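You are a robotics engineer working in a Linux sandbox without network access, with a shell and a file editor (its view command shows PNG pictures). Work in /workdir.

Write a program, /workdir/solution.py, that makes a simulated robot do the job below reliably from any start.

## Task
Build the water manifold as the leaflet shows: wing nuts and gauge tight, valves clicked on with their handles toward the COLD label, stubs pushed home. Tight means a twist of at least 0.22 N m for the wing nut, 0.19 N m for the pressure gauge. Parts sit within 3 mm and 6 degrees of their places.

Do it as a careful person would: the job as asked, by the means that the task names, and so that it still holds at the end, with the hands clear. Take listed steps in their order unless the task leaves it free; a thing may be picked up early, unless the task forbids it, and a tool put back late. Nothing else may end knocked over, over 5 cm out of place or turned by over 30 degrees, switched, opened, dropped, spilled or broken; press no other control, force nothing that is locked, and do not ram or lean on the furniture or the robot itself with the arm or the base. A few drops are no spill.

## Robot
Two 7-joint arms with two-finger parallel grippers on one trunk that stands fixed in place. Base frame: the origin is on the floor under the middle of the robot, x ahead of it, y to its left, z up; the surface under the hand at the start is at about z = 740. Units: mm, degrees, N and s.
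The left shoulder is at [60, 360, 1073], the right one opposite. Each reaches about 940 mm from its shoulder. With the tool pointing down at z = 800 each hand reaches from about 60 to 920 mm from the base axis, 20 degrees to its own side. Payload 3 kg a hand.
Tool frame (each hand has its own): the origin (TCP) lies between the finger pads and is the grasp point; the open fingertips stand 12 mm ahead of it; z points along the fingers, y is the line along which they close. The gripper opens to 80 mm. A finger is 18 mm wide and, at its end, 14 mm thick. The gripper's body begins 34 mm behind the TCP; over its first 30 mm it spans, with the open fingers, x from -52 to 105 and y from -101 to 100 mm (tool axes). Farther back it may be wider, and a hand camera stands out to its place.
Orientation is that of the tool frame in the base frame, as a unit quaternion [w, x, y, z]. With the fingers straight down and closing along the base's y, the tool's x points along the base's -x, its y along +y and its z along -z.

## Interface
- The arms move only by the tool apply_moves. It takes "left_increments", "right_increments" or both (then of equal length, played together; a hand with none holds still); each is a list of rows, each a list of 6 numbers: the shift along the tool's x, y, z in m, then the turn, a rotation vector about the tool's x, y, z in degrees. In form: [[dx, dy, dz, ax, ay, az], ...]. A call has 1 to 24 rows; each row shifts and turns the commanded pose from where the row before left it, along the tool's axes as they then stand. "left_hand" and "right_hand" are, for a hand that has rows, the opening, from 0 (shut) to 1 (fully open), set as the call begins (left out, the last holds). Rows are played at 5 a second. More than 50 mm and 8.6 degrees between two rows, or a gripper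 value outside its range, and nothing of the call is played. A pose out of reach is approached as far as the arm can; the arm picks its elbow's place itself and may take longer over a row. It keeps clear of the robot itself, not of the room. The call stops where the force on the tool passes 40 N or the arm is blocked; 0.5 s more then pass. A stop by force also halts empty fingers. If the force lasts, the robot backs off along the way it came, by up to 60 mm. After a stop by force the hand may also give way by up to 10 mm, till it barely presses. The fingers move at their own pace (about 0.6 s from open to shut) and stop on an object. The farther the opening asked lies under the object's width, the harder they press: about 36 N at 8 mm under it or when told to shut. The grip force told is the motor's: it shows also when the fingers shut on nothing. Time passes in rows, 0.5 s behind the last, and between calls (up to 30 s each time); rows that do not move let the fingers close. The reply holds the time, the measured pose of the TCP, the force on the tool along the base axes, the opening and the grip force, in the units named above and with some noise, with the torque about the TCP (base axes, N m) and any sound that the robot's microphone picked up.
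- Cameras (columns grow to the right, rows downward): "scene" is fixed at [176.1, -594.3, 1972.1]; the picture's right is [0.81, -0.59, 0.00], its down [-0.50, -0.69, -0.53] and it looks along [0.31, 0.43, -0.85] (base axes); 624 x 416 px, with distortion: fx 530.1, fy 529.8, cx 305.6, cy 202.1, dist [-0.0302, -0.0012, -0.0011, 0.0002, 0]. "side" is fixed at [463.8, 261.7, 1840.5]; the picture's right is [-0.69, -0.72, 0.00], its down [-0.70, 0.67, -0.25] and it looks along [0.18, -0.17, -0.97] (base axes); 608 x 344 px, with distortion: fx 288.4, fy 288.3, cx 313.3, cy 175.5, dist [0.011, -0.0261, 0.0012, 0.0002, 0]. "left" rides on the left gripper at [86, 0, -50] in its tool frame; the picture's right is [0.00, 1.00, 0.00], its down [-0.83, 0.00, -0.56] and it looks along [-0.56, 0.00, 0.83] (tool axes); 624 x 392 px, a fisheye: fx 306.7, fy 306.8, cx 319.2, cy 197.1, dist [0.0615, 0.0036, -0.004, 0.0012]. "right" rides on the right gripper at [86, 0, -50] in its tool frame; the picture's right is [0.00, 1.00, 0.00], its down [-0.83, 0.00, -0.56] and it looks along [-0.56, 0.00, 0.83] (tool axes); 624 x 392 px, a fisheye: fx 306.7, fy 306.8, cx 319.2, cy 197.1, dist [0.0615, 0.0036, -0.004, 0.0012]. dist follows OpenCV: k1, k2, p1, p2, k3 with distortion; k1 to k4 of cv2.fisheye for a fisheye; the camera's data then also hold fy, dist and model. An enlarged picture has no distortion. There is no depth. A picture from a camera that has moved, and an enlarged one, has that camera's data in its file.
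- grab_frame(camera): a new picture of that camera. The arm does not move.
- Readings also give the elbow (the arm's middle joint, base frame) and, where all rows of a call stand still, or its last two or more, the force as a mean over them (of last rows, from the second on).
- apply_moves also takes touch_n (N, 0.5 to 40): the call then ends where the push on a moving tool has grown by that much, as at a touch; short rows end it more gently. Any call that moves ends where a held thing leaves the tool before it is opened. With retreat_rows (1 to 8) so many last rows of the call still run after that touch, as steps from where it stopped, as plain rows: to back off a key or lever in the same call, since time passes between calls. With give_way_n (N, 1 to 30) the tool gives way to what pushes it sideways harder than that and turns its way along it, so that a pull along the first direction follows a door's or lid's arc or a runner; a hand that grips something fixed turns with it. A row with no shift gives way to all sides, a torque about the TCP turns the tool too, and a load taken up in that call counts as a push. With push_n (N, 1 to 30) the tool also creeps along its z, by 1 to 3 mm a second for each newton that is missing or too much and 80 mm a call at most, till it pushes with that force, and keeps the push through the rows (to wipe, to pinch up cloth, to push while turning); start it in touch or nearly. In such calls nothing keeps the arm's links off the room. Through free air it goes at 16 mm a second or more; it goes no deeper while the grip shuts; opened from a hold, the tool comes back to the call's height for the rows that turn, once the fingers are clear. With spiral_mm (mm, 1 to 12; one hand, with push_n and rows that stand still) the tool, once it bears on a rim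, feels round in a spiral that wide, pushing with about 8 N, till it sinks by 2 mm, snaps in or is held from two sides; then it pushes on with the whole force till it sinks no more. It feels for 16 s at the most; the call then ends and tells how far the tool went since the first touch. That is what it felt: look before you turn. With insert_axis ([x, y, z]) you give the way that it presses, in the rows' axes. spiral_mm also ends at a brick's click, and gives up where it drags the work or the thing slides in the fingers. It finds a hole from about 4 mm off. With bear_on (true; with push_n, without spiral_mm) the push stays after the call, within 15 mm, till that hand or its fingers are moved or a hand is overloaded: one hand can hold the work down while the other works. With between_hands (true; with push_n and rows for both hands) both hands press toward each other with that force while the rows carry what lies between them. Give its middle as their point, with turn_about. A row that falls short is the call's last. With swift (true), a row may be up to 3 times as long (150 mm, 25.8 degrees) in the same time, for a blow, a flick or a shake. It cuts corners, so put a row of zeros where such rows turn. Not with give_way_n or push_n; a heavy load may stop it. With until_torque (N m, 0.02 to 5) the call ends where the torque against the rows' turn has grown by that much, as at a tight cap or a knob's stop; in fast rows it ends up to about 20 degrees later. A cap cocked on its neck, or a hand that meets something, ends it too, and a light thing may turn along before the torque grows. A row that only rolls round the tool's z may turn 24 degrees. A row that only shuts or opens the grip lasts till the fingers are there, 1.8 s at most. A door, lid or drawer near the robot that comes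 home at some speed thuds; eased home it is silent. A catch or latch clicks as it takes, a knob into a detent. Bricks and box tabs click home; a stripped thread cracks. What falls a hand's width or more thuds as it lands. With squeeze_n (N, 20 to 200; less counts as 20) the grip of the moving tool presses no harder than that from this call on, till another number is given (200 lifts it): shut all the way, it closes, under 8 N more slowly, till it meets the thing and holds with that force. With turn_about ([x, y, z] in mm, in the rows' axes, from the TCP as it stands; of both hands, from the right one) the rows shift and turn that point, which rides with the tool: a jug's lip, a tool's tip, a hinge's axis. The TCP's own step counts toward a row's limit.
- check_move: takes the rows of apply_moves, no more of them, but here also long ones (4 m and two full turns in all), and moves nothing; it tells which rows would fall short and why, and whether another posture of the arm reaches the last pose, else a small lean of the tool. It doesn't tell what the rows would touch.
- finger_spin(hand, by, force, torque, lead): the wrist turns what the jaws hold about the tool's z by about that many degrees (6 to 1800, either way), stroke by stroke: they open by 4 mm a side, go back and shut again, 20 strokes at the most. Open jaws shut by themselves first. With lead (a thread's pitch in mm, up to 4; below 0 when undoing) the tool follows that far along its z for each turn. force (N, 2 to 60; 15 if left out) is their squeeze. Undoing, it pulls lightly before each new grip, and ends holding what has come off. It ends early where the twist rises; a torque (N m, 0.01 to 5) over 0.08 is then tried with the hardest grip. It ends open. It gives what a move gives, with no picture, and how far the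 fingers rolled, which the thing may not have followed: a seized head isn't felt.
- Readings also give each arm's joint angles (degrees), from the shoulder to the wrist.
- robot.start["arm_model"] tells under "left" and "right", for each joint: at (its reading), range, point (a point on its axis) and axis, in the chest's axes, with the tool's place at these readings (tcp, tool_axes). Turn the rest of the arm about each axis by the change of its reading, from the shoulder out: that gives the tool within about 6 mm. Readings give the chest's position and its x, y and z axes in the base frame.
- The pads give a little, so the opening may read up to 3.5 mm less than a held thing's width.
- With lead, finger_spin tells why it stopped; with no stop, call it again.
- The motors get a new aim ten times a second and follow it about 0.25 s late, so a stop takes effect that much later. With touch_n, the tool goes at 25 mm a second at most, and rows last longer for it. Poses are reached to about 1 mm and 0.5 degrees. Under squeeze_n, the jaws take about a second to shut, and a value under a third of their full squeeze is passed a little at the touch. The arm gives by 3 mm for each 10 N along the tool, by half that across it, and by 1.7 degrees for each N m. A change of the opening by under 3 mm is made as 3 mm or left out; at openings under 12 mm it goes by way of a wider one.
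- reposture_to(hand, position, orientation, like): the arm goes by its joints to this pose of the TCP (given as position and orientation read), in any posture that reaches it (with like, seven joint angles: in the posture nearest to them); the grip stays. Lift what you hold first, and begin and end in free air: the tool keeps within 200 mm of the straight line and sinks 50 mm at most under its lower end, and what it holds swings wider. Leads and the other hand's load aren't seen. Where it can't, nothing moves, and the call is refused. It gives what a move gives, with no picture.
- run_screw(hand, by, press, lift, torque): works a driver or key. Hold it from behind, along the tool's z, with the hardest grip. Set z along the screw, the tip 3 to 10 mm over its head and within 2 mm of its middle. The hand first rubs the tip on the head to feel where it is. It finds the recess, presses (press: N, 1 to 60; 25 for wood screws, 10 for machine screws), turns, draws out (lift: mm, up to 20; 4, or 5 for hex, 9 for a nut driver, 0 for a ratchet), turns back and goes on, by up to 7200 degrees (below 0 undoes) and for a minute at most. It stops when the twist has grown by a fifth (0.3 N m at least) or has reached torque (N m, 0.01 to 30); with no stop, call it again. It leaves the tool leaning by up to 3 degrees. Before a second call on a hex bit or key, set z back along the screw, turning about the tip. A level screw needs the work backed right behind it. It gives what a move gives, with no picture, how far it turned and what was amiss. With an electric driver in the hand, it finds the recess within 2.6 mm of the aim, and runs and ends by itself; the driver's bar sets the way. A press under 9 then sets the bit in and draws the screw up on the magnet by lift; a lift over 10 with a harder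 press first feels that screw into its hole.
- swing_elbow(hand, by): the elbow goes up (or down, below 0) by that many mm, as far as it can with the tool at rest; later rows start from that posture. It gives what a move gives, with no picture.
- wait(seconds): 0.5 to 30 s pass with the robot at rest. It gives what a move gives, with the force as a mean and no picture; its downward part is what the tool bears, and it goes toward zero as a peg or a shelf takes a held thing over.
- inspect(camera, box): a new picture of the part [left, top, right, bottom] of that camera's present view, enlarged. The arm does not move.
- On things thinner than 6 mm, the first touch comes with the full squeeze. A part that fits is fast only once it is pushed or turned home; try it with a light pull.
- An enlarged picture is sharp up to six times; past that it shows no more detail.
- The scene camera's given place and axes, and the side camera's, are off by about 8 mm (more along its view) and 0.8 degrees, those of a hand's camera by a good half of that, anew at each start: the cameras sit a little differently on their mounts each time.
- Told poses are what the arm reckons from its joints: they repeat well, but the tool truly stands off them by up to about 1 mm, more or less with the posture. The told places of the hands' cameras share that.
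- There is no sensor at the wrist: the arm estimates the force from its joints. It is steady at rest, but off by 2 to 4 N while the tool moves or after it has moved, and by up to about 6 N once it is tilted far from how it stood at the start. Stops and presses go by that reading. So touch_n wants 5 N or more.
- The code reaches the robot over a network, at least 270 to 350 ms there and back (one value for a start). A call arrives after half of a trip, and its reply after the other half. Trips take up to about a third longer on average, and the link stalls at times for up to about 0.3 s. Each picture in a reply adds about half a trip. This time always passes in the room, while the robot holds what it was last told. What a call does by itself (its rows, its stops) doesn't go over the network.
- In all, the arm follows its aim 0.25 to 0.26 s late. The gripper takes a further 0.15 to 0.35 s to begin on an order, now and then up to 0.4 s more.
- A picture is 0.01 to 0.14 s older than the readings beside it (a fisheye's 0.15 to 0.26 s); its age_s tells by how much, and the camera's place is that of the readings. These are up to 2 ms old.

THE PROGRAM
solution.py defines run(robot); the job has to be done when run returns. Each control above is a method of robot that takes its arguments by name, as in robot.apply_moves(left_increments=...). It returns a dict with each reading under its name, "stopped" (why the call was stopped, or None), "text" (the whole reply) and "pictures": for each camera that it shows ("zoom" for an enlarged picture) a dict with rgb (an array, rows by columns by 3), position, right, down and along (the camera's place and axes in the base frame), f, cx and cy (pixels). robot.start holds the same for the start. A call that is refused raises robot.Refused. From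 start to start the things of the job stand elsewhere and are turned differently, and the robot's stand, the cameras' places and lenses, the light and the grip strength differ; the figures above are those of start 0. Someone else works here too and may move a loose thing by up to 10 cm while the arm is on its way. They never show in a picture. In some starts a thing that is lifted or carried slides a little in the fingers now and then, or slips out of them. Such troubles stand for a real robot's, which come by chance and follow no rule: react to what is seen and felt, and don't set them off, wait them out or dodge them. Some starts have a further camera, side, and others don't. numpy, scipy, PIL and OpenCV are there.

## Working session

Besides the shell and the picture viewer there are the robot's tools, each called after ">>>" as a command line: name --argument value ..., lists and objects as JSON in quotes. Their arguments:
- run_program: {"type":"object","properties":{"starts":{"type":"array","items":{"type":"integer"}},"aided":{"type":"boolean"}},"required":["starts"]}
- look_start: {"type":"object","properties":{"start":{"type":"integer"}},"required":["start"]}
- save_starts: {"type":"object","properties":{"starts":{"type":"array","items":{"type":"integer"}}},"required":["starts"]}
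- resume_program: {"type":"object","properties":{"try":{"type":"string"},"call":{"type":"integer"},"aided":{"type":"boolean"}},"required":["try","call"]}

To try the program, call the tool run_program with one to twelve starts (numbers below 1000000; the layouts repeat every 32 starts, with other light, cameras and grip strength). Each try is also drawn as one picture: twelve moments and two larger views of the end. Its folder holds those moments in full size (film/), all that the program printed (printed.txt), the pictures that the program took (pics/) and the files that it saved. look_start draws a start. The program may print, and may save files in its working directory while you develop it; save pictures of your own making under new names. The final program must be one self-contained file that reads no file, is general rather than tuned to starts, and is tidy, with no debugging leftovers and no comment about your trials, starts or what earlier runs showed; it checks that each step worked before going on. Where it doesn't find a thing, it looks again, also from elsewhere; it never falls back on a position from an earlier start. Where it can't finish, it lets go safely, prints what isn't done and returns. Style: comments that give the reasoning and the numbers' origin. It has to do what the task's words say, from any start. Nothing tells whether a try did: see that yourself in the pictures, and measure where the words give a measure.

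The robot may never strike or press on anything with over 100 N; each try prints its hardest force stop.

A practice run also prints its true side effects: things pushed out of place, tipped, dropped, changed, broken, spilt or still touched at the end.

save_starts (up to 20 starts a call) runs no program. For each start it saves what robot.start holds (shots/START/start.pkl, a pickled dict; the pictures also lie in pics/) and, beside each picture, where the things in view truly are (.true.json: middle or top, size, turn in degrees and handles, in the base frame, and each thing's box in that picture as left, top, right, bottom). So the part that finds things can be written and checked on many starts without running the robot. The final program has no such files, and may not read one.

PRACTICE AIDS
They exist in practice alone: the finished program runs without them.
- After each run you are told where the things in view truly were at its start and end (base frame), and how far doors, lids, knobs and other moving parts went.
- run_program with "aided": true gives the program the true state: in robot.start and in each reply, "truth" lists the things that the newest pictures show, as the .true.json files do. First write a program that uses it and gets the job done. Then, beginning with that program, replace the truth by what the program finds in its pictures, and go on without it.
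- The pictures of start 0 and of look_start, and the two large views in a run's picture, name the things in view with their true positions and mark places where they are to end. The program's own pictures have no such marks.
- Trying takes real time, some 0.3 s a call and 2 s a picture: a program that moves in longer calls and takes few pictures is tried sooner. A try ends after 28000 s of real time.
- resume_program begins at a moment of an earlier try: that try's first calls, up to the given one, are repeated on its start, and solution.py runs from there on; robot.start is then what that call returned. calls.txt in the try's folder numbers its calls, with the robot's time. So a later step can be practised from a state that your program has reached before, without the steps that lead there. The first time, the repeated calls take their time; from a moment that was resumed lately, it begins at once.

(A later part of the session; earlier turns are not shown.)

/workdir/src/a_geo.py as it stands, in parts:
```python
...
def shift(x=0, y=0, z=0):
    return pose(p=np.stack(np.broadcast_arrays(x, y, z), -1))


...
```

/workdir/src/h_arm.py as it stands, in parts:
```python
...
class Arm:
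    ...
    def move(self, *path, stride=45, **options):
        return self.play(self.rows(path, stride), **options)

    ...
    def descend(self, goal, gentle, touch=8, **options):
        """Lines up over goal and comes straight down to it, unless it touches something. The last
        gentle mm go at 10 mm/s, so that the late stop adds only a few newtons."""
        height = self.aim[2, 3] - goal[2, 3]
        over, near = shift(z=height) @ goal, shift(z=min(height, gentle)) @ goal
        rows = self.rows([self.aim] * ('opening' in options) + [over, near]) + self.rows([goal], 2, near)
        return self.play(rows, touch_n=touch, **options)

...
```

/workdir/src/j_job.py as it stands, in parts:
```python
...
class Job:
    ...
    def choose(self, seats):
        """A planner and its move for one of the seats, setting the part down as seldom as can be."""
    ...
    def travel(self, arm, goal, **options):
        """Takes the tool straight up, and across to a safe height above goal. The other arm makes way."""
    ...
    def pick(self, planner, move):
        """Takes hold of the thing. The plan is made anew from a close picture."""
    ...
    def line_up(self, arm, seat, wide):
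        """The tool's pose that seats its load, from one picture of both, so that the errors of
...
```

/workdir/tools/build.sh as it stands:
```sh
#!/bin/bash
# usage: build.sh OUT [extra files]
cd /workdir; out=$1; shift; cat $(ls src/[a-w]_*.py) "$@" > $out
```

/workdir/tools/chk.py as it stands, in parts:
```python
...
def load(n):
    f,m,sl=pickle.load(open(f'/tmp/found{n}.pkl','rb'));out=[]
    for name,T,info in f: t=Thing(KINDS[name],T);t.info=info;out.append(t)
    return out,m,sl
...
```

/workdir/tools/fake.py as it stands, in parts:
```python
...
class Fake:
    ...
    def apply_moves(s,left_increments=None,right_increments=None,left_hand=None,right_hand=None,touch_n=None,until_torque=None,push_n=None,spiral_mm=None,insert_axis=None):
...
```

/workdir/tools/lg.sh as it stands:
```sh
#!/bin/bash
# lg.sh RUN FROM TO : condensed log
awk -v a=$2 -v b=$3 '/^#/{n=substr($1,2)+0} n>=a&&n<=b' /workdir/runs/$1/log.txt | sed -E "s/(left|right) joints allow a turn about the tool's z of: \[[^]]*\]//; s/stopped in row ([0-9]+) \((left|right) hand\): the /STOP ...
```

```bash
cd /workdir && tools/lg.sh 028_start0 36 128; Q=1 tools/lg.sh 028_start18 22 57 | cut -c1-160
```

```text
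#36 t 108.2 l n12 d23 a1 touch_n: 8 p [632.4 63.6 779.4] F [-3.2 -0.2 -3.4] Mz 0.22 o 27.8 STOP12 force
#37 t 109.5 l n1 d0 a0 hand: 0.47 p [632.5 63.5 779.6] F [-2.5 -0.6 -0.3] Mz 0.00 o 37.8 
#38 t 111.4 l n5 d65 a0 p [632.2 62.9 843.7] F [-2.3 -1.1 -0.9] Mz -0.13 o 37.8 
 fit board (6, 3) q 0.51 e 0.61 [0 0.6 1.1 0.1 0.1 0.1]
 fit cold manifold (5, 2) q 0.59 [ 0.2 -0.9 0.1 -0.1 -0.2 0.1]
#40 t 113.4 swing_elbowl n1 d0 a0 by: 150 p [632.2 63 843.6] F [-2.2 -1 -1 ] Mz -0.13 o 37.8 left hand out of reach, approached as far as the arm can: row 1
 swing off aim [0 -0.2 -0.1 0.1 0.1 0 ] [296.0, 282.8, 1284.9]
#41 t 114.5 swing_elbowr n1 d0 a0 by: 150 p [ 419.5 -561 1050.8] F [0 0.8 0.5] Mz 0.01 o 80.0 right hand out of reach, approached as far as the arm can: row 1
 swing off aim [-0.5 -1 0.8 -0.1 0.1 -0.1] [17.9, -346.2, 1397.1]
== pick @41 t 114 left blue valve at [587 397.8 761.3] lean 13/13 to [479.8 166.1 753.9] bench cost 13.4
#42 cpu 1.9 t 119.6 l n11 d356 a76 hand: 1.0 p [568.9 407.8 828.5] F [-1.7 -1.7 -2.2] Mz -0.12 o 79.7 
 fit blue valve (10, 5) q 0.43 [ 1.9 -0.9 -0.7 -1.8 1.6 0.1]
 fit blue valve (6, 3) q 0.36 [ 1.4 -0.2 -0.4 -15.1 4.3 -1 ]
 fit blue valve (6, 3) q 0.41 [-1.3 0.4 0.2 0 0.1 0.1]
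#44 cpu 1.2 t 126.1 l n7 d59 a5 touch_n: 8, hand: 0.42 p [569.1 406.4 770.6] F [-2.9 -0.8 -0.5] Mz 0.12 o 33.6 
#45 t 127.6 l n1 d0 a0 hand: 0.0 p [568.9 406.4 770.6] F [-3.1 -1 -0.5] Mz 0.11 o 23.0 
== set_down @45 t 128 left blue valve at [587.5 397.3 761.5] lean 18/18 to [479.8 166.1 753.9] bench cost 13.2
#46 t 130.7 l n11 d309 a28 p [443.3 196.2 836.3] F [-1.1 -0.3 -3.8] Mz -0.01 o 23.0 
 fit blue valve (6, 3) q 0.29 [-1.2 1.1 2.3 -0.9 5.7 -0.2]
 fit blue valve (10, 5) q 0.29 [ 1.8 -1.2 -1 -0.2 1.6 -0.1]
 fit blue valve (10, 5) q 0.24 [-2.2 2.4 13.7 -0.7 -5.2 -1.1]
 fit blue valve (10, 5) q 0.29 [-2.6 2.4 -5.5 15 18.4 -0.4]
#48 t 136.1 l n7 d82 a6 touch_n: 8 p [443.1 195.4 760.8] F [-2.4 -0.2 0.1] Mz 0.09 o 23.0 STOP6 force
#49 t 137.5 l n1 d0 a0 hand: 0.41 p [443.1 195.4 760.8] F [-2.3 -0.2 0.7] Mz 0.10 o 33.0 
#50 t 139.4 l n5 d71 a0 p [443.6 195.2 831.3] F [-2 -0.1 -2.5] Mz -0.13 o 33.0 
== pick @50 t 139 right blue valve at [454.6 179.7 751.2] lean 47/45 to [459.8 182.8 740.2] bench cost 9.6
#51 t 143.7 l n14 d436 a42 p [ 419.8 558.8 1051.9] F [ 0.3 -0.9 -1.3] Mz -0.15 o 33.0 
#52 t 149.3 r n24 d813 a145 hand: 1.0 p [439.4 197.4 829.2] F [ 0.1 3.4 -4.4] Mz -0.19 o 80.0 
#53 t 150.4 r n1 d0 a0 hand: 1.0 p [439.2 197.5 829.4] F [ 0.3 4.7 -4.3] Mz -0.24 o 80.0 
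 fit blue valve (10, 5) q 0.44 [ 1.1 -0.1 0 2 -0.9 0.2]
 fit blue valve (6, 3) q 0.28 [-0.1 0.4 0.3 -0.7 3.2 0.5]
 fit blue valve (6, 3) q 0.44 [ 0 0 0 0.1 0 0 ]
#55 t 156.7 r n7 d76 a0 touch_n: 8, hand: 0.42 p [438.6 200.8 756.4] F [ 0.2 2.4 -0.1] Mz -0.12 o 33.9 
#56 t 158.2 r n1 d0 a0 hand: 0.0 p [438.8 200.8 756.4] F [ 0.4 2.8 -0.5] Mz -0.12 o 23.4 
== set_down @56 t 158 right blue valve at [455.7 179.6 751.3] lean 47/45 to [459.8 182.8 740.2] bench cost 7.6
#57 t 162.3 r n16 d131 a92 p [463.7 179.4 870.3] F [-0.9 -0.2 1.2] Mz 0.02 o 23.4 
 fit blue valve (6, 3) q 0.44 [-0.2 -0.9 0.1 0.1 -0.1 -2.9]
#59 t 168.0 r n7 d78 a3 touch_n: 8 p [464.3 180.4 795.7] F [-1.1 -1.1 1.5] Mz -0.16 o 23.4 STOP7 force
#60 t 169.2 r n1 d0 a0 hand: 0.42 p [464.3 180.4 795.7] F [-1 -1.1 1.5] Mz -0.17 o 33.3 
#61 t 171.1 r n5 d60 a0 p [464.5 180 855.1] F [0.7 0.6 1 ] Mz 0.14 o 33.3 
== pick @61 t 171 right blue valve at [455.9 179.5 768.2] lean 0/0 to [629.7 140 793.3] cold valve 1 cost 1.1
#62 t 174.2 r n9 d23 a60 hand: 1.0 p [461 181.4 834 ] F [-0.6 2.7 -1.2] Mz -0.10 o 80.0 
 fit blue valve (10, 5) q 0.33 [-0.5 0.9 1 -0.2 0.1 4.1]
 fit blue valve (6, 3) q 0.23 [ 2.3 -0.8 2.7 -0.1 1.9 8.8]
 fit blue valve (6, 3) q 0.33 [0 0 0.9 0 -0.1 0 ]
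#64 t 179.2 r n6 d47 a4 touch_n: 8, hand: 0.42 p [459.8 182.7 788.5] F [-1 2.9 -1.6] Mz 0.04 o 34.6 
#65 t 180.6 r n1 d0 a0 hand: 0.0 p [459.7 182.8 788.6] F [-0.6 3.2 -1.9] Mz 0.01 o 23.4 
== insert @65 t 181 right blue valve at [455.3 180.4 769.2] lean 0/0 to [629.7 140 793.3] cold valve 1 cost 0.8
#66 t 183.3 r n9 d254 a32 p [630 139.7 879.7] F [-0.1 2.1 -1.2] Mz 0.01 o 23.4 
 fit blue valve (6, 3) q 0.28 [ 1.3 -0.7 1.3 1.2 1.9 -2.4]
 fit blue valve (10, 5) q 0.28 [ 1.3 -0.6 1.3 1.2 1.9 -3.5]
 fit blue valve (10, 5) q 0.28 [-5 2.7 1.7 10.9 19.4 -3.1]
 fit blue valve (10, 5) q 0.27 [ 7.2 -4.6 -1.6 -6.8 -16.4 6.6]
 fit board (6, 3) q 0.47 e 0.66 [ 0.3 -0.8 1 -0.2 -0.1 0.4]
#68 t 186.6 r n3 d21 a4 touch_n: 8 p [627.5 139.8 860.7] F [-0.4 4.2 -1.2] Mz 0.04 o 23.4 
 fit blue valve (6, 3) q 0.28 [-1.1 0.4 -0.8 -1 -2.2 -0.2]
 fit blue valve (10, 5) q 0.26 [-2.1 1.2 -1.5 -2.1 -4.5 -3.1]
 fit blue valve (10, 5) q 0.25 [-6 1.9 -0.2 7.3 18.8 8.4]
 fit blue valve (10, 5) q 0.26 [ 5.6 -1.7 -2 -10.1 -17.2 -10.1]
 fit board (3,) q 0.41 e 0.64 [ 0.2 -0.3 1.4 -0.1 -0.4 -0.1]
 fit cold manifold (2,) q 0.69 [ 0.1 -0.1 0.3 -0.1 0.1 -0.1]
#70 t 190.4 r n13 d25 a2 touch_n: 8 p [629.9 138.6 849.6] F [-1.5 3.6 -0.1] Mz 0.06 o 23.4 STOP10 force
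== push @70 t 190 right cold valve 1 
#71 t 192.3 r n5 d10 a0 touch_n: 12.0 p [629.8 138.7 846.3] F [-4.7 0.8 9.2] Mz 0.04 o 23.4 
#72 t 195.2 r n10 d19 a0 touch_n: 24 p [630.2 139.1 840.1] F [-8 -6.3 30.8] Mz 0.10 o 23.4 heard: snap
#73 t 197.5 r n1 d0 a0 hand: 0.42 p [630.2 139.5 840.2] F [0.1 2.5 1.5] Mz 0.03 o 33.6 
#74 t 199.4 r n5 d66 a0 p [629.4 138.8 887.6] F [-0.4 2.5 -1.4] Mz -0.11 o 33.6 
 fit board (6, 3) q 0.47 e 0.68 [-0.5 0.8 1 -0.3 -0.3 0 ]
 fit blue valve (5, 2) q 0.25 [-0.4 0.2 0.4 0.3 1.1 2.2]
#76 t 203.9 r n13 d6 a93 hand: 1.0 p [624.5 138.5 886.8] F [ 0.3 0.2 -1.3] Mz -0.06 o 80.0 
 fit board (6, 3) q 0.39 e 0.54 [ 0.3 1.2 -0.2 0.3 -0.2 0.1]
 fit blue valve (5, 2) q 0.45 [-0.2 -0.3 1.8 -0.6 0.3 0.4]
#78 t 210.2 r n22 d748 a63 p [ 418.5 -560.6 1049.2] F [-1.4 1.9 -0.9] Mz 0.07 o 80.0 
#79 t 214.2 l n15 d497 a57 hand: 1.0 p [622.6 138.3 885.6] F [-2.5 -0.6 -1.3] Mz -0.02 o 80.0 
 fit board (6, 3) q 0.53 e 0.62 [-0.8 -0.5 1.2 -0.1 0.3 -0.3]
 fit blue valve (5, 2) q 0.48 [ 0 0.1 0 -0.4 0 -1.9]
#81 t 217.3 l n3 d7 a9 hand: 0.42 p [629.8 139.5 886.1] F [-1.7 -0.5 -1.4] Mz 0.01 o 33.9 
#82 t 218.5 swing_elbowl n1 d0 a0 by: 150 p [629.7 139.5 886.1] F [-1.7 -0.5 -1.5] Mz 0.01 o 33.9 left hand out of reach, approached as far as the arm can: row 1
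 swing off aim [-0.1 -0.7 -0.7 0.2 0.1 -0.1] [257.0, 296.0, 1325.0]
#83 t 221.7 l n5 d44 a0 touch_n: 8 p [630.1 139.4 844.1] F [-2.4 -0.4 2.3] Mz 0.07 o 34.2 
#84 t 223.2 l n1 d0 a0 hand: 0.0 p [629.3 139.4 844.1] F [-1.1 -2.2 2 ] Mz 0.04 o 23.4 
#85 t 224.6 l n3 d0 a0 p [629.3 139.5 844.1] F [-1.1 -2.2 2 ] Mz 0.00 o 23.4 
#86 t 225.7 l n1 d0 a3 p [629.4 139.5 844.1] F [-2.9 -1 1.9] Mz 0.18 o 23.4 
#87 t 226.8 l n1 d0 a3 p [629.4 139.5 844.1] F [-2.4 -0.7 1.4] Mz 0.14 o 23.4 
#88 t 227.8 l n1 d0 a3 p [629.4 139.5 844.1] F [-2.7 -1.3 0.7] Mz 0.13 o 23.4 
#89 t 228.9 l n1 d0 a3 p [629.5 139.5 844.1] F [-2.3 -1.2 1.6] Mz 0.06 o 23.4 
#90 t 230.3 l n3 d0 a0 p [629.5 139.5 844.1] F [-2.4 -1 1.7] Mz 0.05 o 23.4 
#91 t 231.9 l n1 d0 a0 hand: 0.42 p [629.8 139.7 843.9] F [-1.6 -0.4 1.6] Mz -0.06 o 33.6 
#92 t 233.3 l n3 d0 a0 p [629.8 139.7 843.9] F [-1.6 -0.2 1.5] Mz -0.10 o 33.6 
#93 t 235.0 l n4 d44 a0 p [629.8 139.2 886.4] F [-2 -0.7 -0.6] Mz -0.12 o 33.6 
#94 t 239.1 l n15 d497 a78 p [ 421.8 560.1 1051.7] F [ 0.5 0.4 -2.4] Mz -0.03 o 33.6 
#95 t 244.6 r n22 d750 a62 hand: 1.0 p [624.1 139.7 886.6] F [-1.3 2 -2.4] Mz -0.08 o 80.0 
 fit board (6, 3) q 0.41 e 0.55 [ 0.4 -0.1 1.5 -0.1 0 0.1]
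 fit blue valve (5, 2) q 0.46 [ -0.2 0.6 0.6 0.3 -0.3 -10.2]
#97 t 250.9 r n22 d748 a62 p [ 418.1 -560.7 1050.7] F [-1.9 1.7 -1.9] Mz -0.08 o 80.0 
#98 t 254.8 l n15 d497 a57 hand: 1.0 p [624.1 139.5 886.3] F [-0.9 -1.1 -1 ] Mz -0.10 o 80.0 
 fit board (6, 3) q 0.52 e 0.60 [-0.2 0.5 1.1 0 0.1 -0.1]
 fit blue valve (5, 2) q 0.40 [ 0.6 -1.4 -2 -1.6 -1.1 6.4]
== pick @99 t 255 right blue stub at [ 837.9 -261 793.7] lean 10/10 to [629.6 140.4 829.2] cold stub 1 cost 2.5
#100 t 260.1 l n15 d495 a57 p [ 422.6 560 1051.5] F [-0.5 -0.4 -1.4] Mz -0.17 o 80.0 
#101 t 264.4 r n16 d549 a23 hand: 1.0 p [ 836.7 -262 877.7] F [-0.7 1.8 -1.1] Mz -0.16 o 80.0 
 fit blue stub (10, 5) q 0.72 [-0.6 0.3 1.9 -0.3 -1.1 -3.6]
 fit blue stub (6, 3) q 0.68 [ 0.6 -0.2 1.1 0 -0.1 25.9]
#103 t 270.0 r n6 d48 a7 touch_n: 8, hand: 0.32 p [ 837.9 -261.3 831.2] F [1.1 2.8 0.1] Mz -0.04 o 26.2 
#104 t 271.4 r n1 d0 a0 hand: 0.0 p [ 837.8 -261.4 831.2] F [1 2.8 0.1] Mz -0.03 o 15.4 
== insert @104 t 271 right blue stub at [ 837.8 -260.9 794.4] lean 10/10 to [629.6 140.4 829.2] cold stub 1 cost 1.4
#105 t 276.1 r n18 d569 a27 p [629.8 140.1 956.6] F [-0.5 3.2 -1.6] Mz -0.12 o 15.4 
 fit blue stub (6, 3) q 0.75 [-1.5 -0.2 0.1 0 0.4 -0.6]
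 fit board (6, 3) q 0.53 e 0.62 [ 0.1 -0.7 1.1 -0.4 0.3 -0.1]
#107 t 279.2 r n3 d21 a0 touch_n: 8 p [632 140.4 936.6] F [1.2 2.7 1.6] Mz -0.04 o 15.4 
 fit blue stub (6, 3) q 0.75 [-0.2 0 0 0 -0.1 -1 ]
 fit board (3,) q 0.53 e 0.62 [ 0.5 0.3 1.4 -0.3 0.1 0.1]
 fit blue valve (2,) q 0.29 [-0.2 0 0.2 0.1 -0.1 -0.6]
#109 t 282.8 r n16 d30 a0 touch_n: 8 p [631.6 139.9 928 ] F [-0.5 1.3 -0.3] Mz -0.08 o 15.4 STOP9 force
#110 t 283.8 r n1 d10 a0 p [631.9 139.5 938 ] F [-0.3 2.3 -1 ] Mz -0.12 o 15.4 
#111 t 285.3 r n3 d1 a0 touch_n: 8 p [631.3 140.6 938.3] F [ 1.1 3.8 -0.1] Mz -0.15 o 15.4 
 fit blue stub (6, 3) q 0.75 [ 0 0 0 0 0 -0.1]
 fit board (3,) q 0.53 e 0.62 [-0.1 0.2 1.3 -0.3 0.2 0 ]
 fit blue valve (2,) q 0.28 [-0.1 0 0.2 0 -0.1 -0.4]
#113 t 288.9 r n16 d31 a0 touch_n: 8 p [632.2 140.1 929 ] F [-0.2 1.7 1.2] Mz -0.14 o 15.4 STOP9 force
#114 t 292.7 r n1 d0 a0 push_n: 12, spiral_mm: 4, insert_axis: [0.17, 0.0, 0.99] p [631 141.3 911.2] F [ 0.4 1.6 -0.6] Mz 0.05 o 15.4 the right tool went since the first touch: [-1.1, 1.1, -17.6] stop
== push @114 t 293 right cold stub 1 
#115 t 294.6 r n5 d10 a0 touch_n: 12.0 p [631.2 141.3 911.2] F [-0.1 1.6 -0.5] Mz 0.02 o 15.4 STOP5 force
#116 t 297.4 r n10 d19 a0 touch_n: 24 p [631.8 141.7 911.2] F [0.1 3.4 0.1] Mz -0.06 o 15.4 STOP10 force
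#117 t 298.9 r n1 d0 a0 hand: 0.32 p [631.7 141.3 910 ] F [0.3 1.7 0.1] Mz -0.12 o 25.3 
#118 t 300.8 r n5 d47 a0 p [631.3 141.7 957.8] F [ 3.1 1.5 -0.2] Mz -0.12 o 25.3 
 fit board (6, 3) q 0.53 e 0.62 [-0.1 0.8 1.4 -0.5 0.3 -0.1]
 fit blue stub (5, 2) q 0.71 [-1.1 -0.4 1.4 0.7 -0.8 -0.4]
== press @119 t 301 cold stub 1
#120 t 304.7 r n10 d5 a70 hand: 0.0 p [630.3 139.9 956.3] F [-1.7 0.2 -1 ] Mz -0.05 o 0.0 
 fit board (6, 3) q 0.46 e 0.56 [ 0.4 0.1 0.7 -0.4 0.2 0.2]
 fit blue stub (5, 2) q 0.69 [0 0.3 0.9 1.5 -0.7 -2 ]
#122 t 308.4 r n7 d29 a0 touch_n: 8 p [630.8 139.9 930.5] F [-0.6 1.7 6.4] Mz 0.02 o 0.0 
== push @122 t 308 right cold stub 1 
#123 t 310.7 r n6 d12 a0 touch_n: 15.0 p [631.2 139.9 930.5] F [-1.2 2.4 2.2] Mz -0.11 o 0.0 STOP6 force
#124 t 313.9 r n12 d24 a0 touch_n: 30 p [630.9 141 930.5] F [-0.4 2.7 2.2] Mz -0.09 o 0.0 STOP12 force
#125 t 315.6 r n4 d26 a0 p [630.4 139.8 955.6] F [-2.2 2.7 -1.8] Mz -0.03 o 0.0 
 fit board (6, 3) q 0.46 e 0.56 [ 0.1 0.3 0.9 -0.4 0.2 0 ]
 fit blue stub (5, 2) q 0.69 [-0.1 0 0.9 1.6 -0.7 -2.7]
#127 t 317.8 l n2 d0 a0 p [ 422.5 559.9 1051.7] F [-0.6 -1.1 -0.9] Mz -0.10 o 80.0 
#128 t 322.9 r n21 d739 a86 p [ 422.4 -562.3 1046.7] F [ 0 3.8 -1.7] Mz -0.09 o 0.0 
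 hot manifold [857.8 -8.3 761.6] tilt 0
 cold manifold [794.4 -20.2 761.5] tilt 0
 board [582.7 -63 775.5] tilt 0
 leaflet [1034.7 15.8 895.1] tilt 0
 gauge stand [738.1 280.9 750 ] tilt 0
 peg board [543.5 354.4 749.9] tilt 0
 red stub [ 773.9 -450.2 793.5] tilt 0
 blue stub [ 771.5 -404.2 793.6] tilt 0
 blue stub [ 769.3 -358.2 793.6] tilt 0
 blue stub [ 764.8 -266.3 793.4] tilt 0
 red stub [ 766.9 -312.2 793.5] tilt 0
 strap [730.3 -47.1 748.7] tilt 0
 gauge [636.5 477 766.5] tilt 0
 strap [ 895.9 -323.7 748.1] tilt 0
 red valve [678 429.4 751.5] tilt 92
 blue valve [605.9 385.9 763.7] tilt 91
 blue valve [735.2 357.6 751.5] tilt 92
 red valve [563.2 272.7 753.3] tilt 89
 blue valve [851.9 220.9 751.5] tilt 92
 wing nut [ 571.4 -290.6 749.3] tilt 90
 wing nut [ 672.5 -454.7 749.1] tilt 90
 rack [ 769 -357.9 756.5] tilt 0
 missing [] mounts [array([ 5 , -0.3, -4 , 0.2, -0.6, -0.3]), array([ 0.9, 0.7, -3.3, 0.3, 0.2, -0.2])]
#23 cpu 34.1 t 75.7 swing_elbowr n1 d0 a0 by: 150 p [ 805.4 -462.4 1081 ] F [-1.1 0.5 1.3] Mz 0.16 o 79.9 q [-14, 28, 8, 82, -6, 54, -175] right hand out of rea
 swing off aim [-0.7 -0.6 -0.4 0 0.1 0.1] [278.1, -403.0, 1312.1]
#24 t 76.8 swing_elbowl n1 d0 a0 by: 150 p [ 419.5 558.8 1050.8] F [ 0.2 0 -0.7] Mz 0.01 o 79.9 q [-15, -23, -13, 145, -6, 58, -24] left hand out of reach, appr
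 swing off aim [-0.5 -1.2 0.8 0 0.1 0 ] [6.9, 366.0, 1395.0]
#25 t 79.9 r n11 d316 a21 hand: 0.62 p [ 897.5 -323.9 828.5] F [-0.2 0.6 -0.1] Mz -0.20 o 50.0 q [-6, 63, 12, 66, -14, 28, -181] 
 fit strap (10, 5) q 0.65 [-7.5 3.3 -8.8 -3 16.6 0.1]
 strap q 0.65 moved [-9.8 2.9 -8.5 -3 16.6 0.1] asked [0 0 0.]
#27 t 81.6 swing_elbowr n1 d0 a0 by: 150 p [ 897.6 -324 829.4] F [-0.5 1 -0.1] Mz -0.18 o 50.0 q [-6, 63, 12, 66, -14, 28, -181] right hand out of reach, approa
 swing off aim [-0.5 -0.8 -0.3 0 0 -0.1] [377.9, -376.9, 1147.0]
#28 t 86.2 r n8 d71 a0 touch_n: 5 p [ 888.9 -320.8 770.9] F [-2.1 0.8 0 ] Mz -0.03 o 50.0 q [-6, 68, 12, 64, -15, 24, -180] STOP8 force
#29 t 87.6 r n3 d0 a0 p [ 889.1 -320.7 771 ] F [-2 0.6 -0.3] Mz -0.05 o 50.0 q [-6, 68, 12, 64, -15, 24, -180] 
#30 t 89.0 r n3 d0 a0 push_n: 6, insert_axis: [-0.42, -0.0, 0.91] p [ 889.4 -320.7 770.8] F [-3.7 0.6 6.1] Mz -0.03 o 50.0 q [-6, 68, 12, 64, -15, 23, -180] 
#31 t 90.7 r n4 d20 a0 push_n: 6, insert_axis: [-0.43, 0.0, 0.9] p [ 869.5 -323.8 765 ] F [-1.2 0 -0.5] Mz -0.12 o 50.0 q [-7, 65, 11, 72, -16, 19, -179] 
#32 t 92.3 r n4 d20 a0 push_n: 6, insert_axis: [-0.42, -0.0, 0.91] p [ 850.2 -327 756.8] F [-0.5 -0.5 3.9] Mz -0.05 o 50.0 q [-7, 62, 11, 79, -16, 16, -178] 
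#33 t 93.3 r n1 d15 a0 p [ 849.3 -327.1 768.8] F [-1.7 -0.4 -0.8] Mz -0.06 o 50.0 q [-8, 60, 12, 80, -16, 16, -178] 
#34 t 95.2 r n5 d70 a0 hand: 1.0 p [ 849.5 -326.8 839.7] F [-2.4 1 0 ] Mz -0.20 o 79.9 q [-10, 52, 14, 85, -17, 20, -178] 
 fit strap (10, 5) q 0.01 [-2.8 -1.7 -0.1 -7.6 -2.1 -3.2]
 fit strap (10, 5) q 0.06 [ 7.8 -4.1 3.1 -3.6 -4.9 -2.1]
 fit strap (10, 5) q 0.87 [ 6.6 -3 8.7 3 -16.2 -0.1]
 fit strap (6, 3) q 0.87 [ 0 0 -0.1 0 0 0 ]
 strap q 0.87 moved [ 9 -2.5 8.4 3 -16.6 0 ] asked [-39.5 -6.1 0 ]
#36 t 97.7 r n4 d53 a0 hand: 0.62 p [ 897.1 -323.8 829.4] F [-1.3 1.1 0.2] Mz -0.14 o 50.0 q [-8, 63, 14, 66, -16, 28, -180] 
 fit strap (10, 5) q 0.36 [ -9.4 11 -16.2 -12.5 15.1 2.1]
 fit strap (10, 5) q 0.36 [ -9.4 11 -16.2 -12.5 15.1 2.1]
 fit strap (10, 5) q 0.36 [ -9.4 11 -16.2 -12.5 15.1 2.1]
 fit strap (10, 5) q 0.36 [ -9.4 11 -16.2 -12.5 15.1 2.1]
 fit strap (10, 5) q 0.36 [ -9.4 11 -16.2 -12.5 15.1 2.1]
 strap q 0.36 moved [-11.5 9.2 -15.8 -12.5 15.1 2.1] asked [0 0 0.]
#38 t 99.5 swing_elbowr n1 d0 a0 by: 150 p [ 897.1 -323.8 829.4] F [-1.7 1.1 0.2] Mz -0.11 o 50.0 q [-8, 63, 14, 66, -16, 28, -180] right hand out of reach, app
 swing off aim [-0.9 -0.8 -0.3 -0.1 0 0 ] [377.9, -380.9, 1146.1]
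#39 t 104.4 r n8 d77 a0 touch_n: 5 p [ 887 -313.9 770.8] F [-0.7 0.4 0.1] Mz -0.22 o 50.0 q [-7, 68, 14, 65, -18, 24, -179] STOP8 force
#40 t 105.8 r n3 d0 a0 p [ 886.1 -314.4 771 ] F [-1 0.5 -1.2] Mz -0.32 o 50.0 q [-7, 68, 14, 66, -18, 23, -179] 
#41 t 107.2 r n3 d0 a0 push_n: 12, insert_axis: [-0.42, 0.0, 0.91] p [ 888 -314.2 770.7] F [-1 -0.3 12.4] Mz -0.28 o 50.0 q [-7, 68, 14, 65, -18, 23, -179] 
#42 t 108.5 r n2 d10 a0 push_n: 12, insert_axis: [-0.43, 0.0, 0.9] p [ 877.6 -316.2 768.9] F [-1.9 2.6 9.8] Mz -0.20 o 50.0 q [-7, 66, 13, 69, -18, 21, -178] 
#43 t 109.7 r n2 d10 a0 push_n: 12, insert_axis: [-0.43, -0.0, 0.9] p [ 866.5 -317.9 760.1] F [-2.4 0.4 1.1] Mz 0.13 o 50.0 q [-8, 65, 13, 73, -19, 19, -177] 
#44 t 110.9 r n1 d15 a0 p [ 866.6 -317.4 775.9] F [-2.2 1.4 0.8] Mz -0.02 o 50.0 q [-8, 63, 14, 74, -19, 20, -177] 
#45 t 112.7 r n5 d68 a0 hand: 1.0 p [ 866.4 -317.2 843.5] F [-1.4 -0.5 0.3] Mz -0.01 o 79.9 q [-10, 55, 16, 79, -19, 24, -177] 
 fit strap (10, 5) q 0.05 [ 7.1 0 -1.7 -5.8 -1.1 -0.9]
 fit strap (10, 5) q 0.05 [-1.9 -3.7 -1.7 -1 -8.9 2.9]
 fit strap (10, 5) q 0.82 [ 9.9 -11 15.8 10.7 -4.3 -2.9]
 fit strap (6, 3) q 0.81 [ 1.3 0.2 -0.2 0 0.1 0 ]
 strap q 0.81 moved [ 13.2 -9 15.7 12.5 -15 -1.9] asked [-19.8 -3.1 0 ]
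#47 t 115.1 r n4 d37 a10 hand: 0.0 p [ 896.8 -324.1 829.9] F [-3.1 0.1 0 ] Mz -0.16 o 0.0 q [-9, 62, 14, 74, -20, 12, -176] 
 fit strap (10, 5) q 0.79 [-2.3 0.6 -2.9 -1 9.7 0 ]
 fit strap (6, 3) q 0.65 [ 1.9 -0.5 -0.3 0 0.1 0.1]
 strap q 0.65 moved [-0.4 0 -0.1 0 0 0 ] asked [0 0 0.]
#49 t 117.2 swing_elbowr n1 d0 a0 by: 150 p [ 896.7 -323.4 829.9] F [-2.4 0.1 -1.6] Mz -0.18 o 0.0 q [-2, 60, 6, 74, 2, 11, -191] right hand out of reach, appro
 swing off aim [-0.8 0 -0.1 0 -0.1 0.1] [375.0, -360.1, 1159.0]
#50 t 121.4 r n8 d63 a0 touch_n: 5 p [ 896.1 -323.4 771 ] F [-2.2 1 0.5] Mz -0.07 o 0.0 q [-2, 68, 6, 69, 1, 8, -191] STOP8 force
#51 t 122.8 r n3 d0 a0 p [ 896.1 -323.4 771 ] F [-2.5 0.7 0.3] Mz -0.05 o 0.0 q [-2, 68, 6, 69, 1, 8, -191] 
#52 t 124.3 r n3 d0 a0 push_n: 4, insert_axis: [-0.57, -0.0, 0.82] p [ 896.2 -323.4 771 ] F [-4.2 0.6 4.6] Mz -0.07 o 0.0 q [-2, 68, 6, 69, 1, 8, -191] 
#53 t 125.9 r n4 d20 a0 push_n: 4, insert_axis: [-0.58, -0.0, 0.82] p [ 916.2 -320.7 771 ] F [-2.9 0 5.4] Mz 0.00 o 0.0 q [-1, 73, 6, 59, 0, 13, -190] 
#54 t 127.6 r n4 d20 a0 push_n: 4, insert_axis: [-0.58, -0.0, 0.82] p [ 936.1 -317.7 771.1] F [-5.1 -1.5 6.2] Mz -0.19 o 0.0 q [0, 81, 6, 45, 0, 20, -190] 
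#55 t 128.6 r n1 d15 a0 p [ 935.3 -317.8 780.9] F [-1.2 -0.1 -1.6] Mz -0.10 o 0.0 q [0, 78, 6, 48, 0, 20, -189] 
#56 t 130.2 r n4 d44 a0 hand: 1.0 p [ 936.2 -317.3 826.2] F [-1.2 0.1 -0.8] Mz -0.23 o 79.9 q [-1, 71, 6, 54, -1, 20, -188] 
 fit strap (10, 5) q 0.67 [-1.9 -0.7 -1.8 1.2 2.4 -7.4]
 fit strap (6, 3) q 0.65 [ 0.7 -0.2 -0.2 0 0.1 0.4]
 strap q 0.65 moved [38.3 5.3 0.1 0 0 -7 ] asked [39.5 6.2 0 ]
```

```bash
cd /workdir && grep "^#114\|^#116" runs/028_start0/log.txt | cut -c150-700; python3 - <<'E'
import pickle
R,S=pickle.load(open('/workdir/runs/028_start0/rec.pkl','rb'))
for n,name,k,r in R:
    if n in(114,): print(r['text'])
E
tools/lg.sh 028_start10 50 66 | grep "^#"; ls runs/028_start0 runs/028_start0/film; cat runs/028_start0/printed.txt | head; ls start0/pics; python3 -c "
import json
d=json.load(open('/workdir/shots/0/pics/000_scene.true.json'));print(json.dumps(d)[:2500])"
```

```text
5.4 q [17, 50, 35, 79, -39, 54, 44] right joints allow a turn about the tool's z of: [110.0, -260.0] the right tool went since the first touch: [-1.1, 1.1, -17.6] stopped in row 1 (right hand): it sank and bears again, or is held from two sides; the commanded pose is now the measured one
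allow a turn about the tool's z of: [110.0, -260.0] stopped in row 10 (right hand): the force on the tool changed by as much as was asked; the commanded pose now lies on the row's line, as far along as the tool got
t: 292.7
left_position: [422.5, 560.0, 1051.7]
left_orientation: [-0.003, 0.001, 1.0, -0.002]
left_wrist_force: [-1.1, -1.0, -1.6]
left_mean force: [-0.88, -0.95, -1.55]
left_ft_torque: [0.09, -0.17, 0.02]
left_opening: 80.0
left_finger_force: 0.1
left_joint angles: [-16.7, -22.2, -11.7, 144.4, -5.1, 57.9, -24.9]
left_elbow: [12.0, 363.0, 1396.0]
right_position: [631.0, 141.3, 911.2]
right_orientation: [0.087, -0.151, 0.985, 0.006]
right_wrist_force: [0.4, 1.6, -0.6]
right_mean force: [-1.2, 1.5, 6.12]
right_ft_torque: [-0.27, -0.1, 0.05]
right_opening: 15.4
right_finger_force: 36.2
right_joint angles: [16.8, 49.5, 35.3, 78.7, -38.7, 54.4, 44.2]
right_elbow: [317.9, -232.1, 1227.1]
right joints allow a turn about the tool's z of: [110.0, -260.0]
the right tool went since the first touch: [-1.1, 1.1, -17.6]
chest position: [0.0, -0.1, 1073.2]
chest axes: [[1.0, 0.0, 0.0], [0.0, 1.0, 0.0], [0.0, 0.0, 1.0]]
stopped in row 1 (right hand): it sank and bears again, or is held from two sides; the commanded pose is now the measured one
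#50 t 117.4 r n8 d64 a0 touch_n: 5 p [ 498 -393.8 771.3] F [1.7 0.7 0.3] Mz -0.06 o 50.0 STOP8 force
#51 t 118.8 r n3 d0 a0 p [ 498 -393.8 771.3] F [1.7 1 0.6] Mz -0.06 o 50.0 
#52 t 120.2 r n3 d0 a0 push_n: 6, insert_axis: [-0.5, -0.0, 0.87] p [ 498.1 -393.7 771.1] F [0.2 0.2 6.3] Mz -0.06 o 50.0 
#53 t 121.8 r n4 d20 a0 push_n: 6, insert_axis: [-0.5, -0.0, 0.87] p [ 491 -411.4 771.1] F [2.2 4.3 5.4] Mz -0.10 o 50.0 
#54 t 123.4 r n4 d20 a0 push_n: 6, insert_axis: [-0.5, -0.0, 0.87] p [ 481.9 -431.3 768.8] F [1.8 1.4 0.3] Mz -0.04 o 50.0 
#55 t 124.4 r n1 d15 a0 p [ 482.9 -430.7 784.2] F [ 1.4 -0.2 -1 ] Mz -0.18 o 50.0 
#56 t 126.2 r n5 d46 a0 hand: 1.0 p [ 482.7 -430.6 830.1] F [ 0.8 0.4 -1 ] Mz -0.09 o 79.9 
#58 t 128.6 r n5 d16 a30 hand: 0.0 p [ 489.8 -417.1 827.5] F [ 0.9 -0.7 -2.6] Mz -0.03 o 0.0 
#60 t 130.2 swing_elbowr n1 d0 a0 by: 150 p [ 489.8 -416.8 827.4] F [ 0.8 -0.9 -2.5] Mz -0.03 o 0.0 right hand out of reach, approached as far as the arm can: row 1
#61 t 134.4 r n8 d63 a0 touch_n: 5 p [ 489.6 -416.6 768.3] F [ 1 -0.5 -0.6] Mz -0.06 o 0.0 STOP8 force
#62 t 135.8 r n3 d0 a0 p [ 489.6 -416.6 768.3] F [ 1 -0.5 -0.3] Mz -0.06 o 0.0 
#63 t 137.2 r n3 d0 a0 push_n: 6, insert_axis: [0.0, -0.0, 1.0] p [ 489.6 -416.6 768.2] F [-1.5 -0.3 7.4] Mz -0.06 o 0.0 
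#64 t 138.3 r n3 d15 a0 push_n: 6, insert_axis: [0.0, -0.0, 1.0] p [ 490.7 -414.9 768.2] F [ 0.6 -1.3 -1.4] Mz -0.19 o 0.0 STOP2 force on the tool passed its limit at 40 N (the readings are from after
#65 t 139.7 r n3 d15 a0 push_n: 6, insert_axis: [-0.0, -0.0, 1.0] p [ 497.3 -402 768.2] F [ 0 -5.4 6.1] Mz -0.01 o 0.0 
#66 t 140.7 r n1 d15 a0 p [ 495.9 -401 780.3] F [ 1.6 -1 -1.7] Mz -0.17 o 0.0 
runs/028_start0:
calls.txt
film
film.png
log.txt
pics
printed.txt
rec.pkl
solution.py
start.pkl

runs/028_start0/film:
00_0s.png
01_21s.png
02_33s.png
03_87s.png
04_104s.png
05_126s.png
06_144s.png
07_179s.png
08_204s.png
09_245s.png
10_276s.png
11_323s.png
seated q 0.45 [-0.3 -0.6  1.7 -0.6  0.3  0.4]
seated q 0.48 [ 0.  -0.3  0.  -0.4 -0.  -1.9]
turned q 0.46 [ -0.1  -0.3   0.6   0.3  -0.3 -10.2]
turned q 0.40 [ 1.1 -1.5 -1.9 -1.6 -1.1  6.4]
end t 323 calls 128 setbacks 0 done 3/17
000_left.json
000_left.png
000_right.json
000_right.png
000_scene.json
000_scene.png
000_side.json
000_side.png
{"time_s": 0.0, "things": [{"name": "manifold backboard", "centre": [674.0, 66.0, 775.0], "size": [340.0, 170.0, 71.0], "yaw": -88.0, "tilt": 0, "foot_top_z": [740.0, 811.0], "box": [250, 129, 346, 190]}, {"name": "cold manifold", "centre": [543.0, 60.0, 761.0], "size": [304.0, 28.0, 42.0], "yaw": -89.0, "tilt": 0, "foot_top_z": [740.0, 782.0], "box": [237, 164, 309, 248]}, {"name": "pipe stub", "centre": [791.0, -182.0, 793.0], "size": [16.0, 16.0, 90.0], "yaw": -60.0, "tilt": 0, "foot_top_z": [748.0, 838.0], "box": [399, 201, 410, 221]}, {"name": "pipe stub", "centre": [837.0, -261.0, 793.0], "size": [16.0, 16.0, 90.0], "yaw": -60.0, "tilt": 0, "foot_top_z": [748.0, 838.0], "box": [432, 213, 445, 233]}, {"name": "pipe stub", "centre": [860.0, -301.0, 793.0], "size": [16.0, 16.0, 90.0], "yaw":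 -60.0, "tilt": 0, "foot_top_z": [748.0, 838.0], "box": [450, 220, 463, 239]}, {"name": "hot manifold", "centre": [826.0, 18.0, 761.0], "size": [304.0, 28.0, 42.0], "yaw": -90.0, "tilt": 0, "foot_top_z": [740.0, 782.0], "box": [327, 126, 401, 203]}, {"name": "pipe stub", "centre": [814.0, -222.0, 793.0], "size": [16.0, 16.0, 90.0], "yaw": -60.0, "tilt": 0, "foot_top_z": [748.0, 838.0], "box": [415, 207, 427, 227]}, {"name": "pipe stub", "centre": [883.0, -341.0, 793.0], "size": [16.0, 16.0, 90.0], "yaw": -60.0, "tilt": 0, "foot_top_z": [748.0, 838.0], "box": [468, 226, 481, 245]}, {"name": "clamp strap", "centre": [710.0, -346.0, 748.0], "size": [24.0, 122.0, 16.0], "yaw": -15.0, "tilt": 0, "foot_top_z": [740.0, 756.0], "box": [405, 260, 438, 308]}, {"name": "clamp strap", "centre": [621.0, -190.0, 748.0], "size": [24.0, 122.0, 16.0], "yaw": 159.0, "tilt": 0, "foot_top_z": [740.0, 756.0], "box": [350, 256, 366, 281]}, {"name": "shutoff valve", "centre": [516.0, 479.0, 756.0], "size": [25.0, 37.0, 56.0], "yaw": 155.0, "tilt": 106, "foot_top_z": [729.0, 783.0], "box": [181, 108, 195, 123]}, {"name": "shutoff valve", "centre": [595.0, 335.0, 760.0], "size": [25.0, 37.0, 56.0], "yaw": -38.0, "tilt": 92, "foot_top_z": [742.0, 779.0], "box": [228, 123, 241, 142]}, {"name": "shutoff valve", "centre": [587.0, 397.0, 761.0], "size": [25.0, 37.0, 56.0], "yaw": -108.0, "tilt": 91, "foot_top_z": [743.0, 778.0], "box": [210, 113, 228, 128]}, {"name": "shutoff valve", "centre": [819.0, 250.0, 751.0], "size": [25.0, 37.0, 56.0], "yaw": -90.0, "tilt": 92, "foot_top_z": [732.0, 769.0], "box": [301, 107, 321, 124]}, {"name": "shutoff valve", "centre": [516.0, 390.0, 751.0], "size": [2
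```

View /workdir/runs/028_start0/film.png

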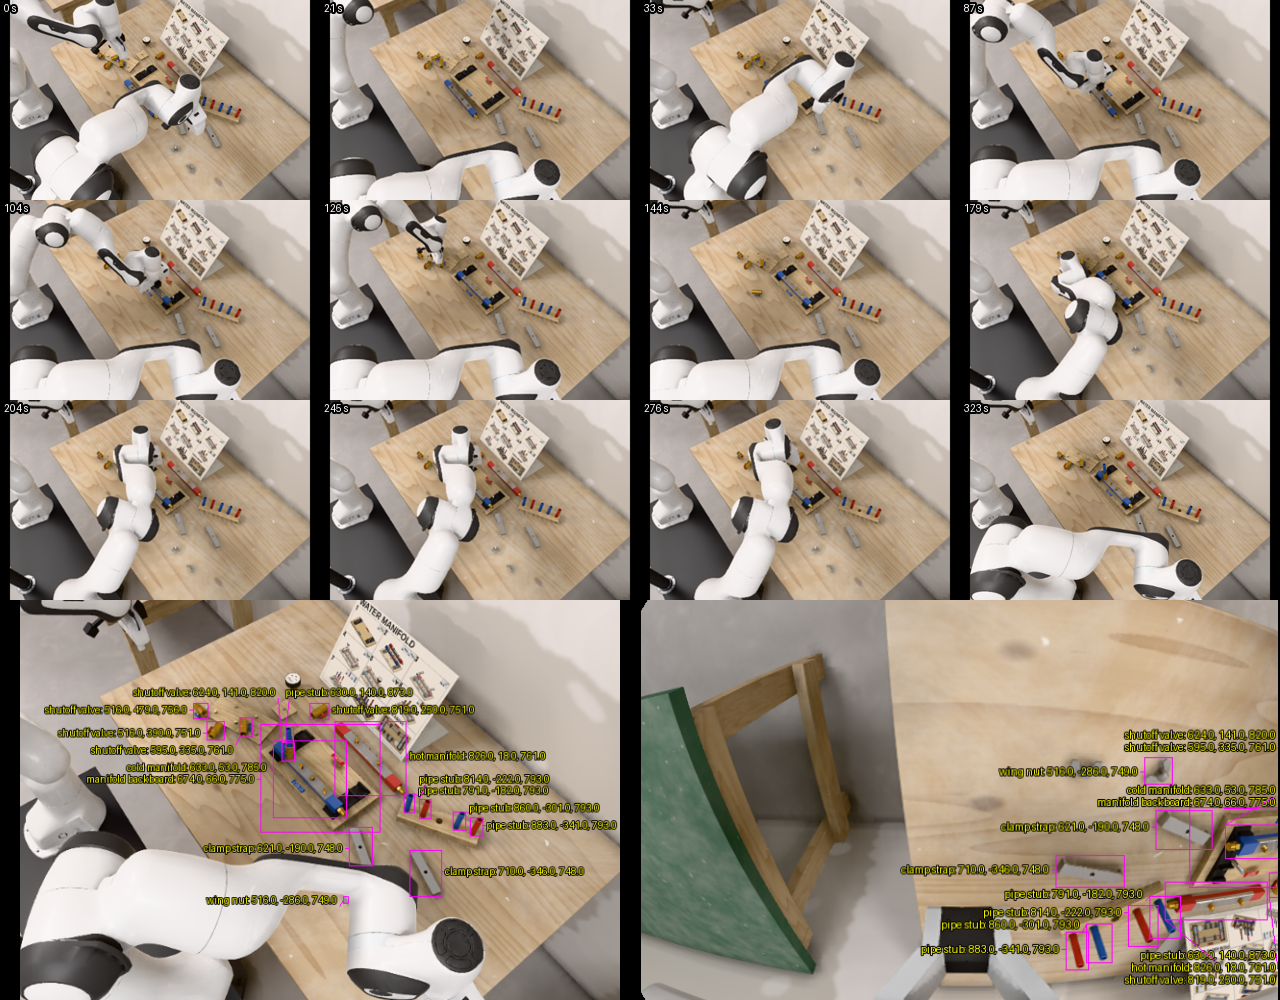

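```bash
cd /workdir && cat > solution.py <<'E'
import numpy as np
from scipy.spatial.transform import Rotation as Rot
def run(robot):
    r=robot.start
    def go(dz,n=1,**k):
        nonlocal r
        R=Rot.from_quat(np.roll(r['right_orientation'],-1)).as_matrix()
        r=robot.apply_moves(right_increments=[list(R.T@[0,0,dz/1000])+[0,0,0]]*n+[[0]*6],**k)
        print(dz*n,r['right_position'],r['right_wrist_force'],r['stopped'] or '',[l for l in r['text'].split('\n') if 'heard' in l] or '')
        return r['right_wrist_force'][2]
    c=0
    for i in range(22):
        if go(-2)>24: break
    for i in range(12):
        if go(2)<-9: break
E
```

```text
(no output)
```

>>> resume_program --try "028_start0" --call 113

```text
start 0: the program ran to its end; ended at 326 s after 29 calls; force stops 0; side effects: wm tail1 is still touched; picture: runs/029_start0/film.png
truly, at the start (base frame, mm): manifold backboard middle [674.0, 66.0, 775.0], turned -88.0 degrees; cold manifold middle [543.0, 60.0, 761.0], turned -89.0 degrees; pipe stub middle [791.0, -182.0, 793.0], turned -60.0 degrees; pipe stub middle [837.0, -261.0, 793.0], turned -60.0 degrees; pipe stub middle [860.0, -301.0, 793.0], turned -60.0 degrees; hot manifold middle [826.0, 18.0, 761.0], turned -90.0 degrees; pipe stub middle [814.0, -222.0, 793.0], turned -60.0 degrees; pipe stub middle [883.0, -341.0, 793.0], turned -60.0 degrees; clamp strap middle [710.0, -346.0, 748.0], turned -15.0 degrees; clamp strap middle [621.0, -190.0, 748.0], turned 159.0 degrees; shutoff valve middle [516.0, 479.0, 756.0], turned 155.0 degrees; shutoff valve middle [595.0, 335.0, 760.0], turned -38.0 degrees; shutoff valve middle [587.0, 397.0, 761.0], turned -108.0 degrees; shutoff valve middle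 [819.0, 250.0, 751.0], turned -90.0 degrees; shutoff valve middle [516.0, 390.0, 751.0], turned 115.0 degrees; wing nut middle [516.0, -286.0, 749.0], turned -37.0 degrees
truly, at the end (base frame, mm): manifold backboard middle [674.0, 66.0, 775.0], turned -88.0 degrees; cold manifold middle [633.0, 53.0, 785.0], turned -88.0 degrees; pipe stub middle [791.0, -182.0, 793.0], turned -60.0 degrees; pipe stub middle [630.0, 140.0, 880.0], turned -33.0 degrees; pipe stub middle [860.0, -301.0, 793.0], turned -60.0 degrees; hot manifold middle [826.0, 18.0, 761.0], turned -90.0 degrees; pipe stub middle [814.0, -222.0, 793.0], turned -60.0 degrees; pipe stub middle [883.0, -341.0, 793.0], turned -60.0 degrees; clamp strap middle [710.0, -346.0, 748.0], turned -15.0 degrees; clamp strap middle [621.0, -190.0, 748.0], turned 159.0 degrees; shutoff valve middle [516.0, 479.0, 756.0], turned 155.0 degrees; shutoff valve middle [595.0, 335.0, 761.0], turned -38.0 degrees; shutoff valve middle [624.0, 141.0, 820.0], turned -99.0 degrees; shutoff valve middle [819.0, 250.0, 751.0], turned -90.0 degrees; shutoff valve middle [516.0, 390.0, 751.0], turned 115.0 degrees; wing nut middle [516.0, -286.0, 749.0], turned -37.0 degrees
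-2 [631.9, 140.3, 928.8] [-0.9, 1.2, 4.2]  
-2 [631.9, 140.4, 928.5] [-1.1, 0.5, 7.2]  
-2 [631.5, 139.8, 922.7] [-1.9, 1.9, -0.1]  
-2 [631.4, 139.8, 920.8] [-0.8, 1.3, -0.9]  
-2 [631.4, 139.7, 918.9] [0.1, 2.3, 1.3]  
-2 [631.4, 139.8, 916.9] [-0.8, 3.0, -0.7]  
-2 [631.3, 139.9, 914.7] [-1.9, 3.2, -0.4]  
-2 [631.3, 139.8, 912.8] [-0.5, 2.3, 1.5]  
-2 [631.4, 139.7, 911.2] [-1.0, 1.5, 1.0]  
-2 [631.4, 139.8, 911.2] [-1.3, 1.0, 3.6]  
-2 [631.4, 139.9, 911.1] [-1.9, 0.3, 6.9]  
-2 [631.5, 140.1, 911.1] [-2.4, -0.5, 10.0]  
-2 [631.5, 140.4, 911.2] [-2.9, -1.2, 13.2]  
-2 [631.4, 140.3, 911.1] [-2.3, -0.6, 15.8]  
-2 [631.8, 140.6, 911.0] [-2.4, -0.7, 21.9]  
-2 [631.9, 140.8, 911.0] [-2.5, -0.9, 23.2]  
-2 [632.1, 141.1, 910.8] [-2.7, -1.4, 26.3]  
2 [632.1, 141.0, 910.8] [-1.1, 0.5, 24.5]  
2 [632.3, 141.0, 910.8] [-0.9, 0.6, 20.9]  
2 [632.3, 140.8, 910.8] [0.5, 2.0, 16.5]  
2 [632.3, 140.8, 910.9] [0.5, 2.1, 15.1]  
2 [632.3, 140.8, 910.9] [1.3, 3.1, 10.4]  
2 [632.2, 140.6, 911.0] [1.8, 3.9, 7.1]  
2 [632.2, 140.5, 911.0] [2.0, 4.1, 5.7]  
2 [632.0, 140.2, 911.1] [1.0, 3.9, 1.7]  
2 [632.0, 140.3, 912.6] [-0.3, 1.9, 0.2]  
2 [632.1, 140.3, 915.2] [0.0, 4.5, -1.5]  
2 [632.1, 140.2, 916.3] [0.5, 2.4, -0.4]  
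2 [632.2, 140.4, 918.3] [-0.5, 3.0, 0.2]
```

```bash
cd /workdir && cat > /tmp/exp2.py <<'E'


RESUME=('028_start0',75)
def experiment(J,R):
    seat=J.steps[5][0];move=J.pick(*J.choose([seat]));arm=move.arm
    J.travel(arm,shift(z=seat.depth)@move.end@arm.hold);goal=J.line_up(arm,seat,True);arm.descend(shift(z=seat.depth+7)@goal,0)
    goal=J.line_up(arm,seat,False);arm.descend(shift(z=seat.depth)@goal,5);print('goal',goal[:3,3])
    def go(dz):
        arm.move(shift(z=dz)@arm.aim,shift(z=dz)@arm.aim);r=R.rec[-1][3]
        print(dz,r[arm.name+'_position'],r[arm.name+'_wrist_force'],r['stopped'] or '',[l for l in r['text'].split('\n') if 'heard' in l] or '');return arm.force
    for i in range(24):
        if go(-2)>27: break
    arm.move(shift(z=10)@arm.aim,stride=3)
    for i in range(8):
        if go(2)<-7: break
E
tools/build.sh solution.py src/z_dev.py /tmp/exp2.py; python3 -c "
import pickle;R,S=pickle.load(open('/workdir/runs/028_start0/rec.pkl','rb'));print(sorted(S))"
```

```text
[22, 39, 41, 50, 61, 75, 99, 119, 126]
```

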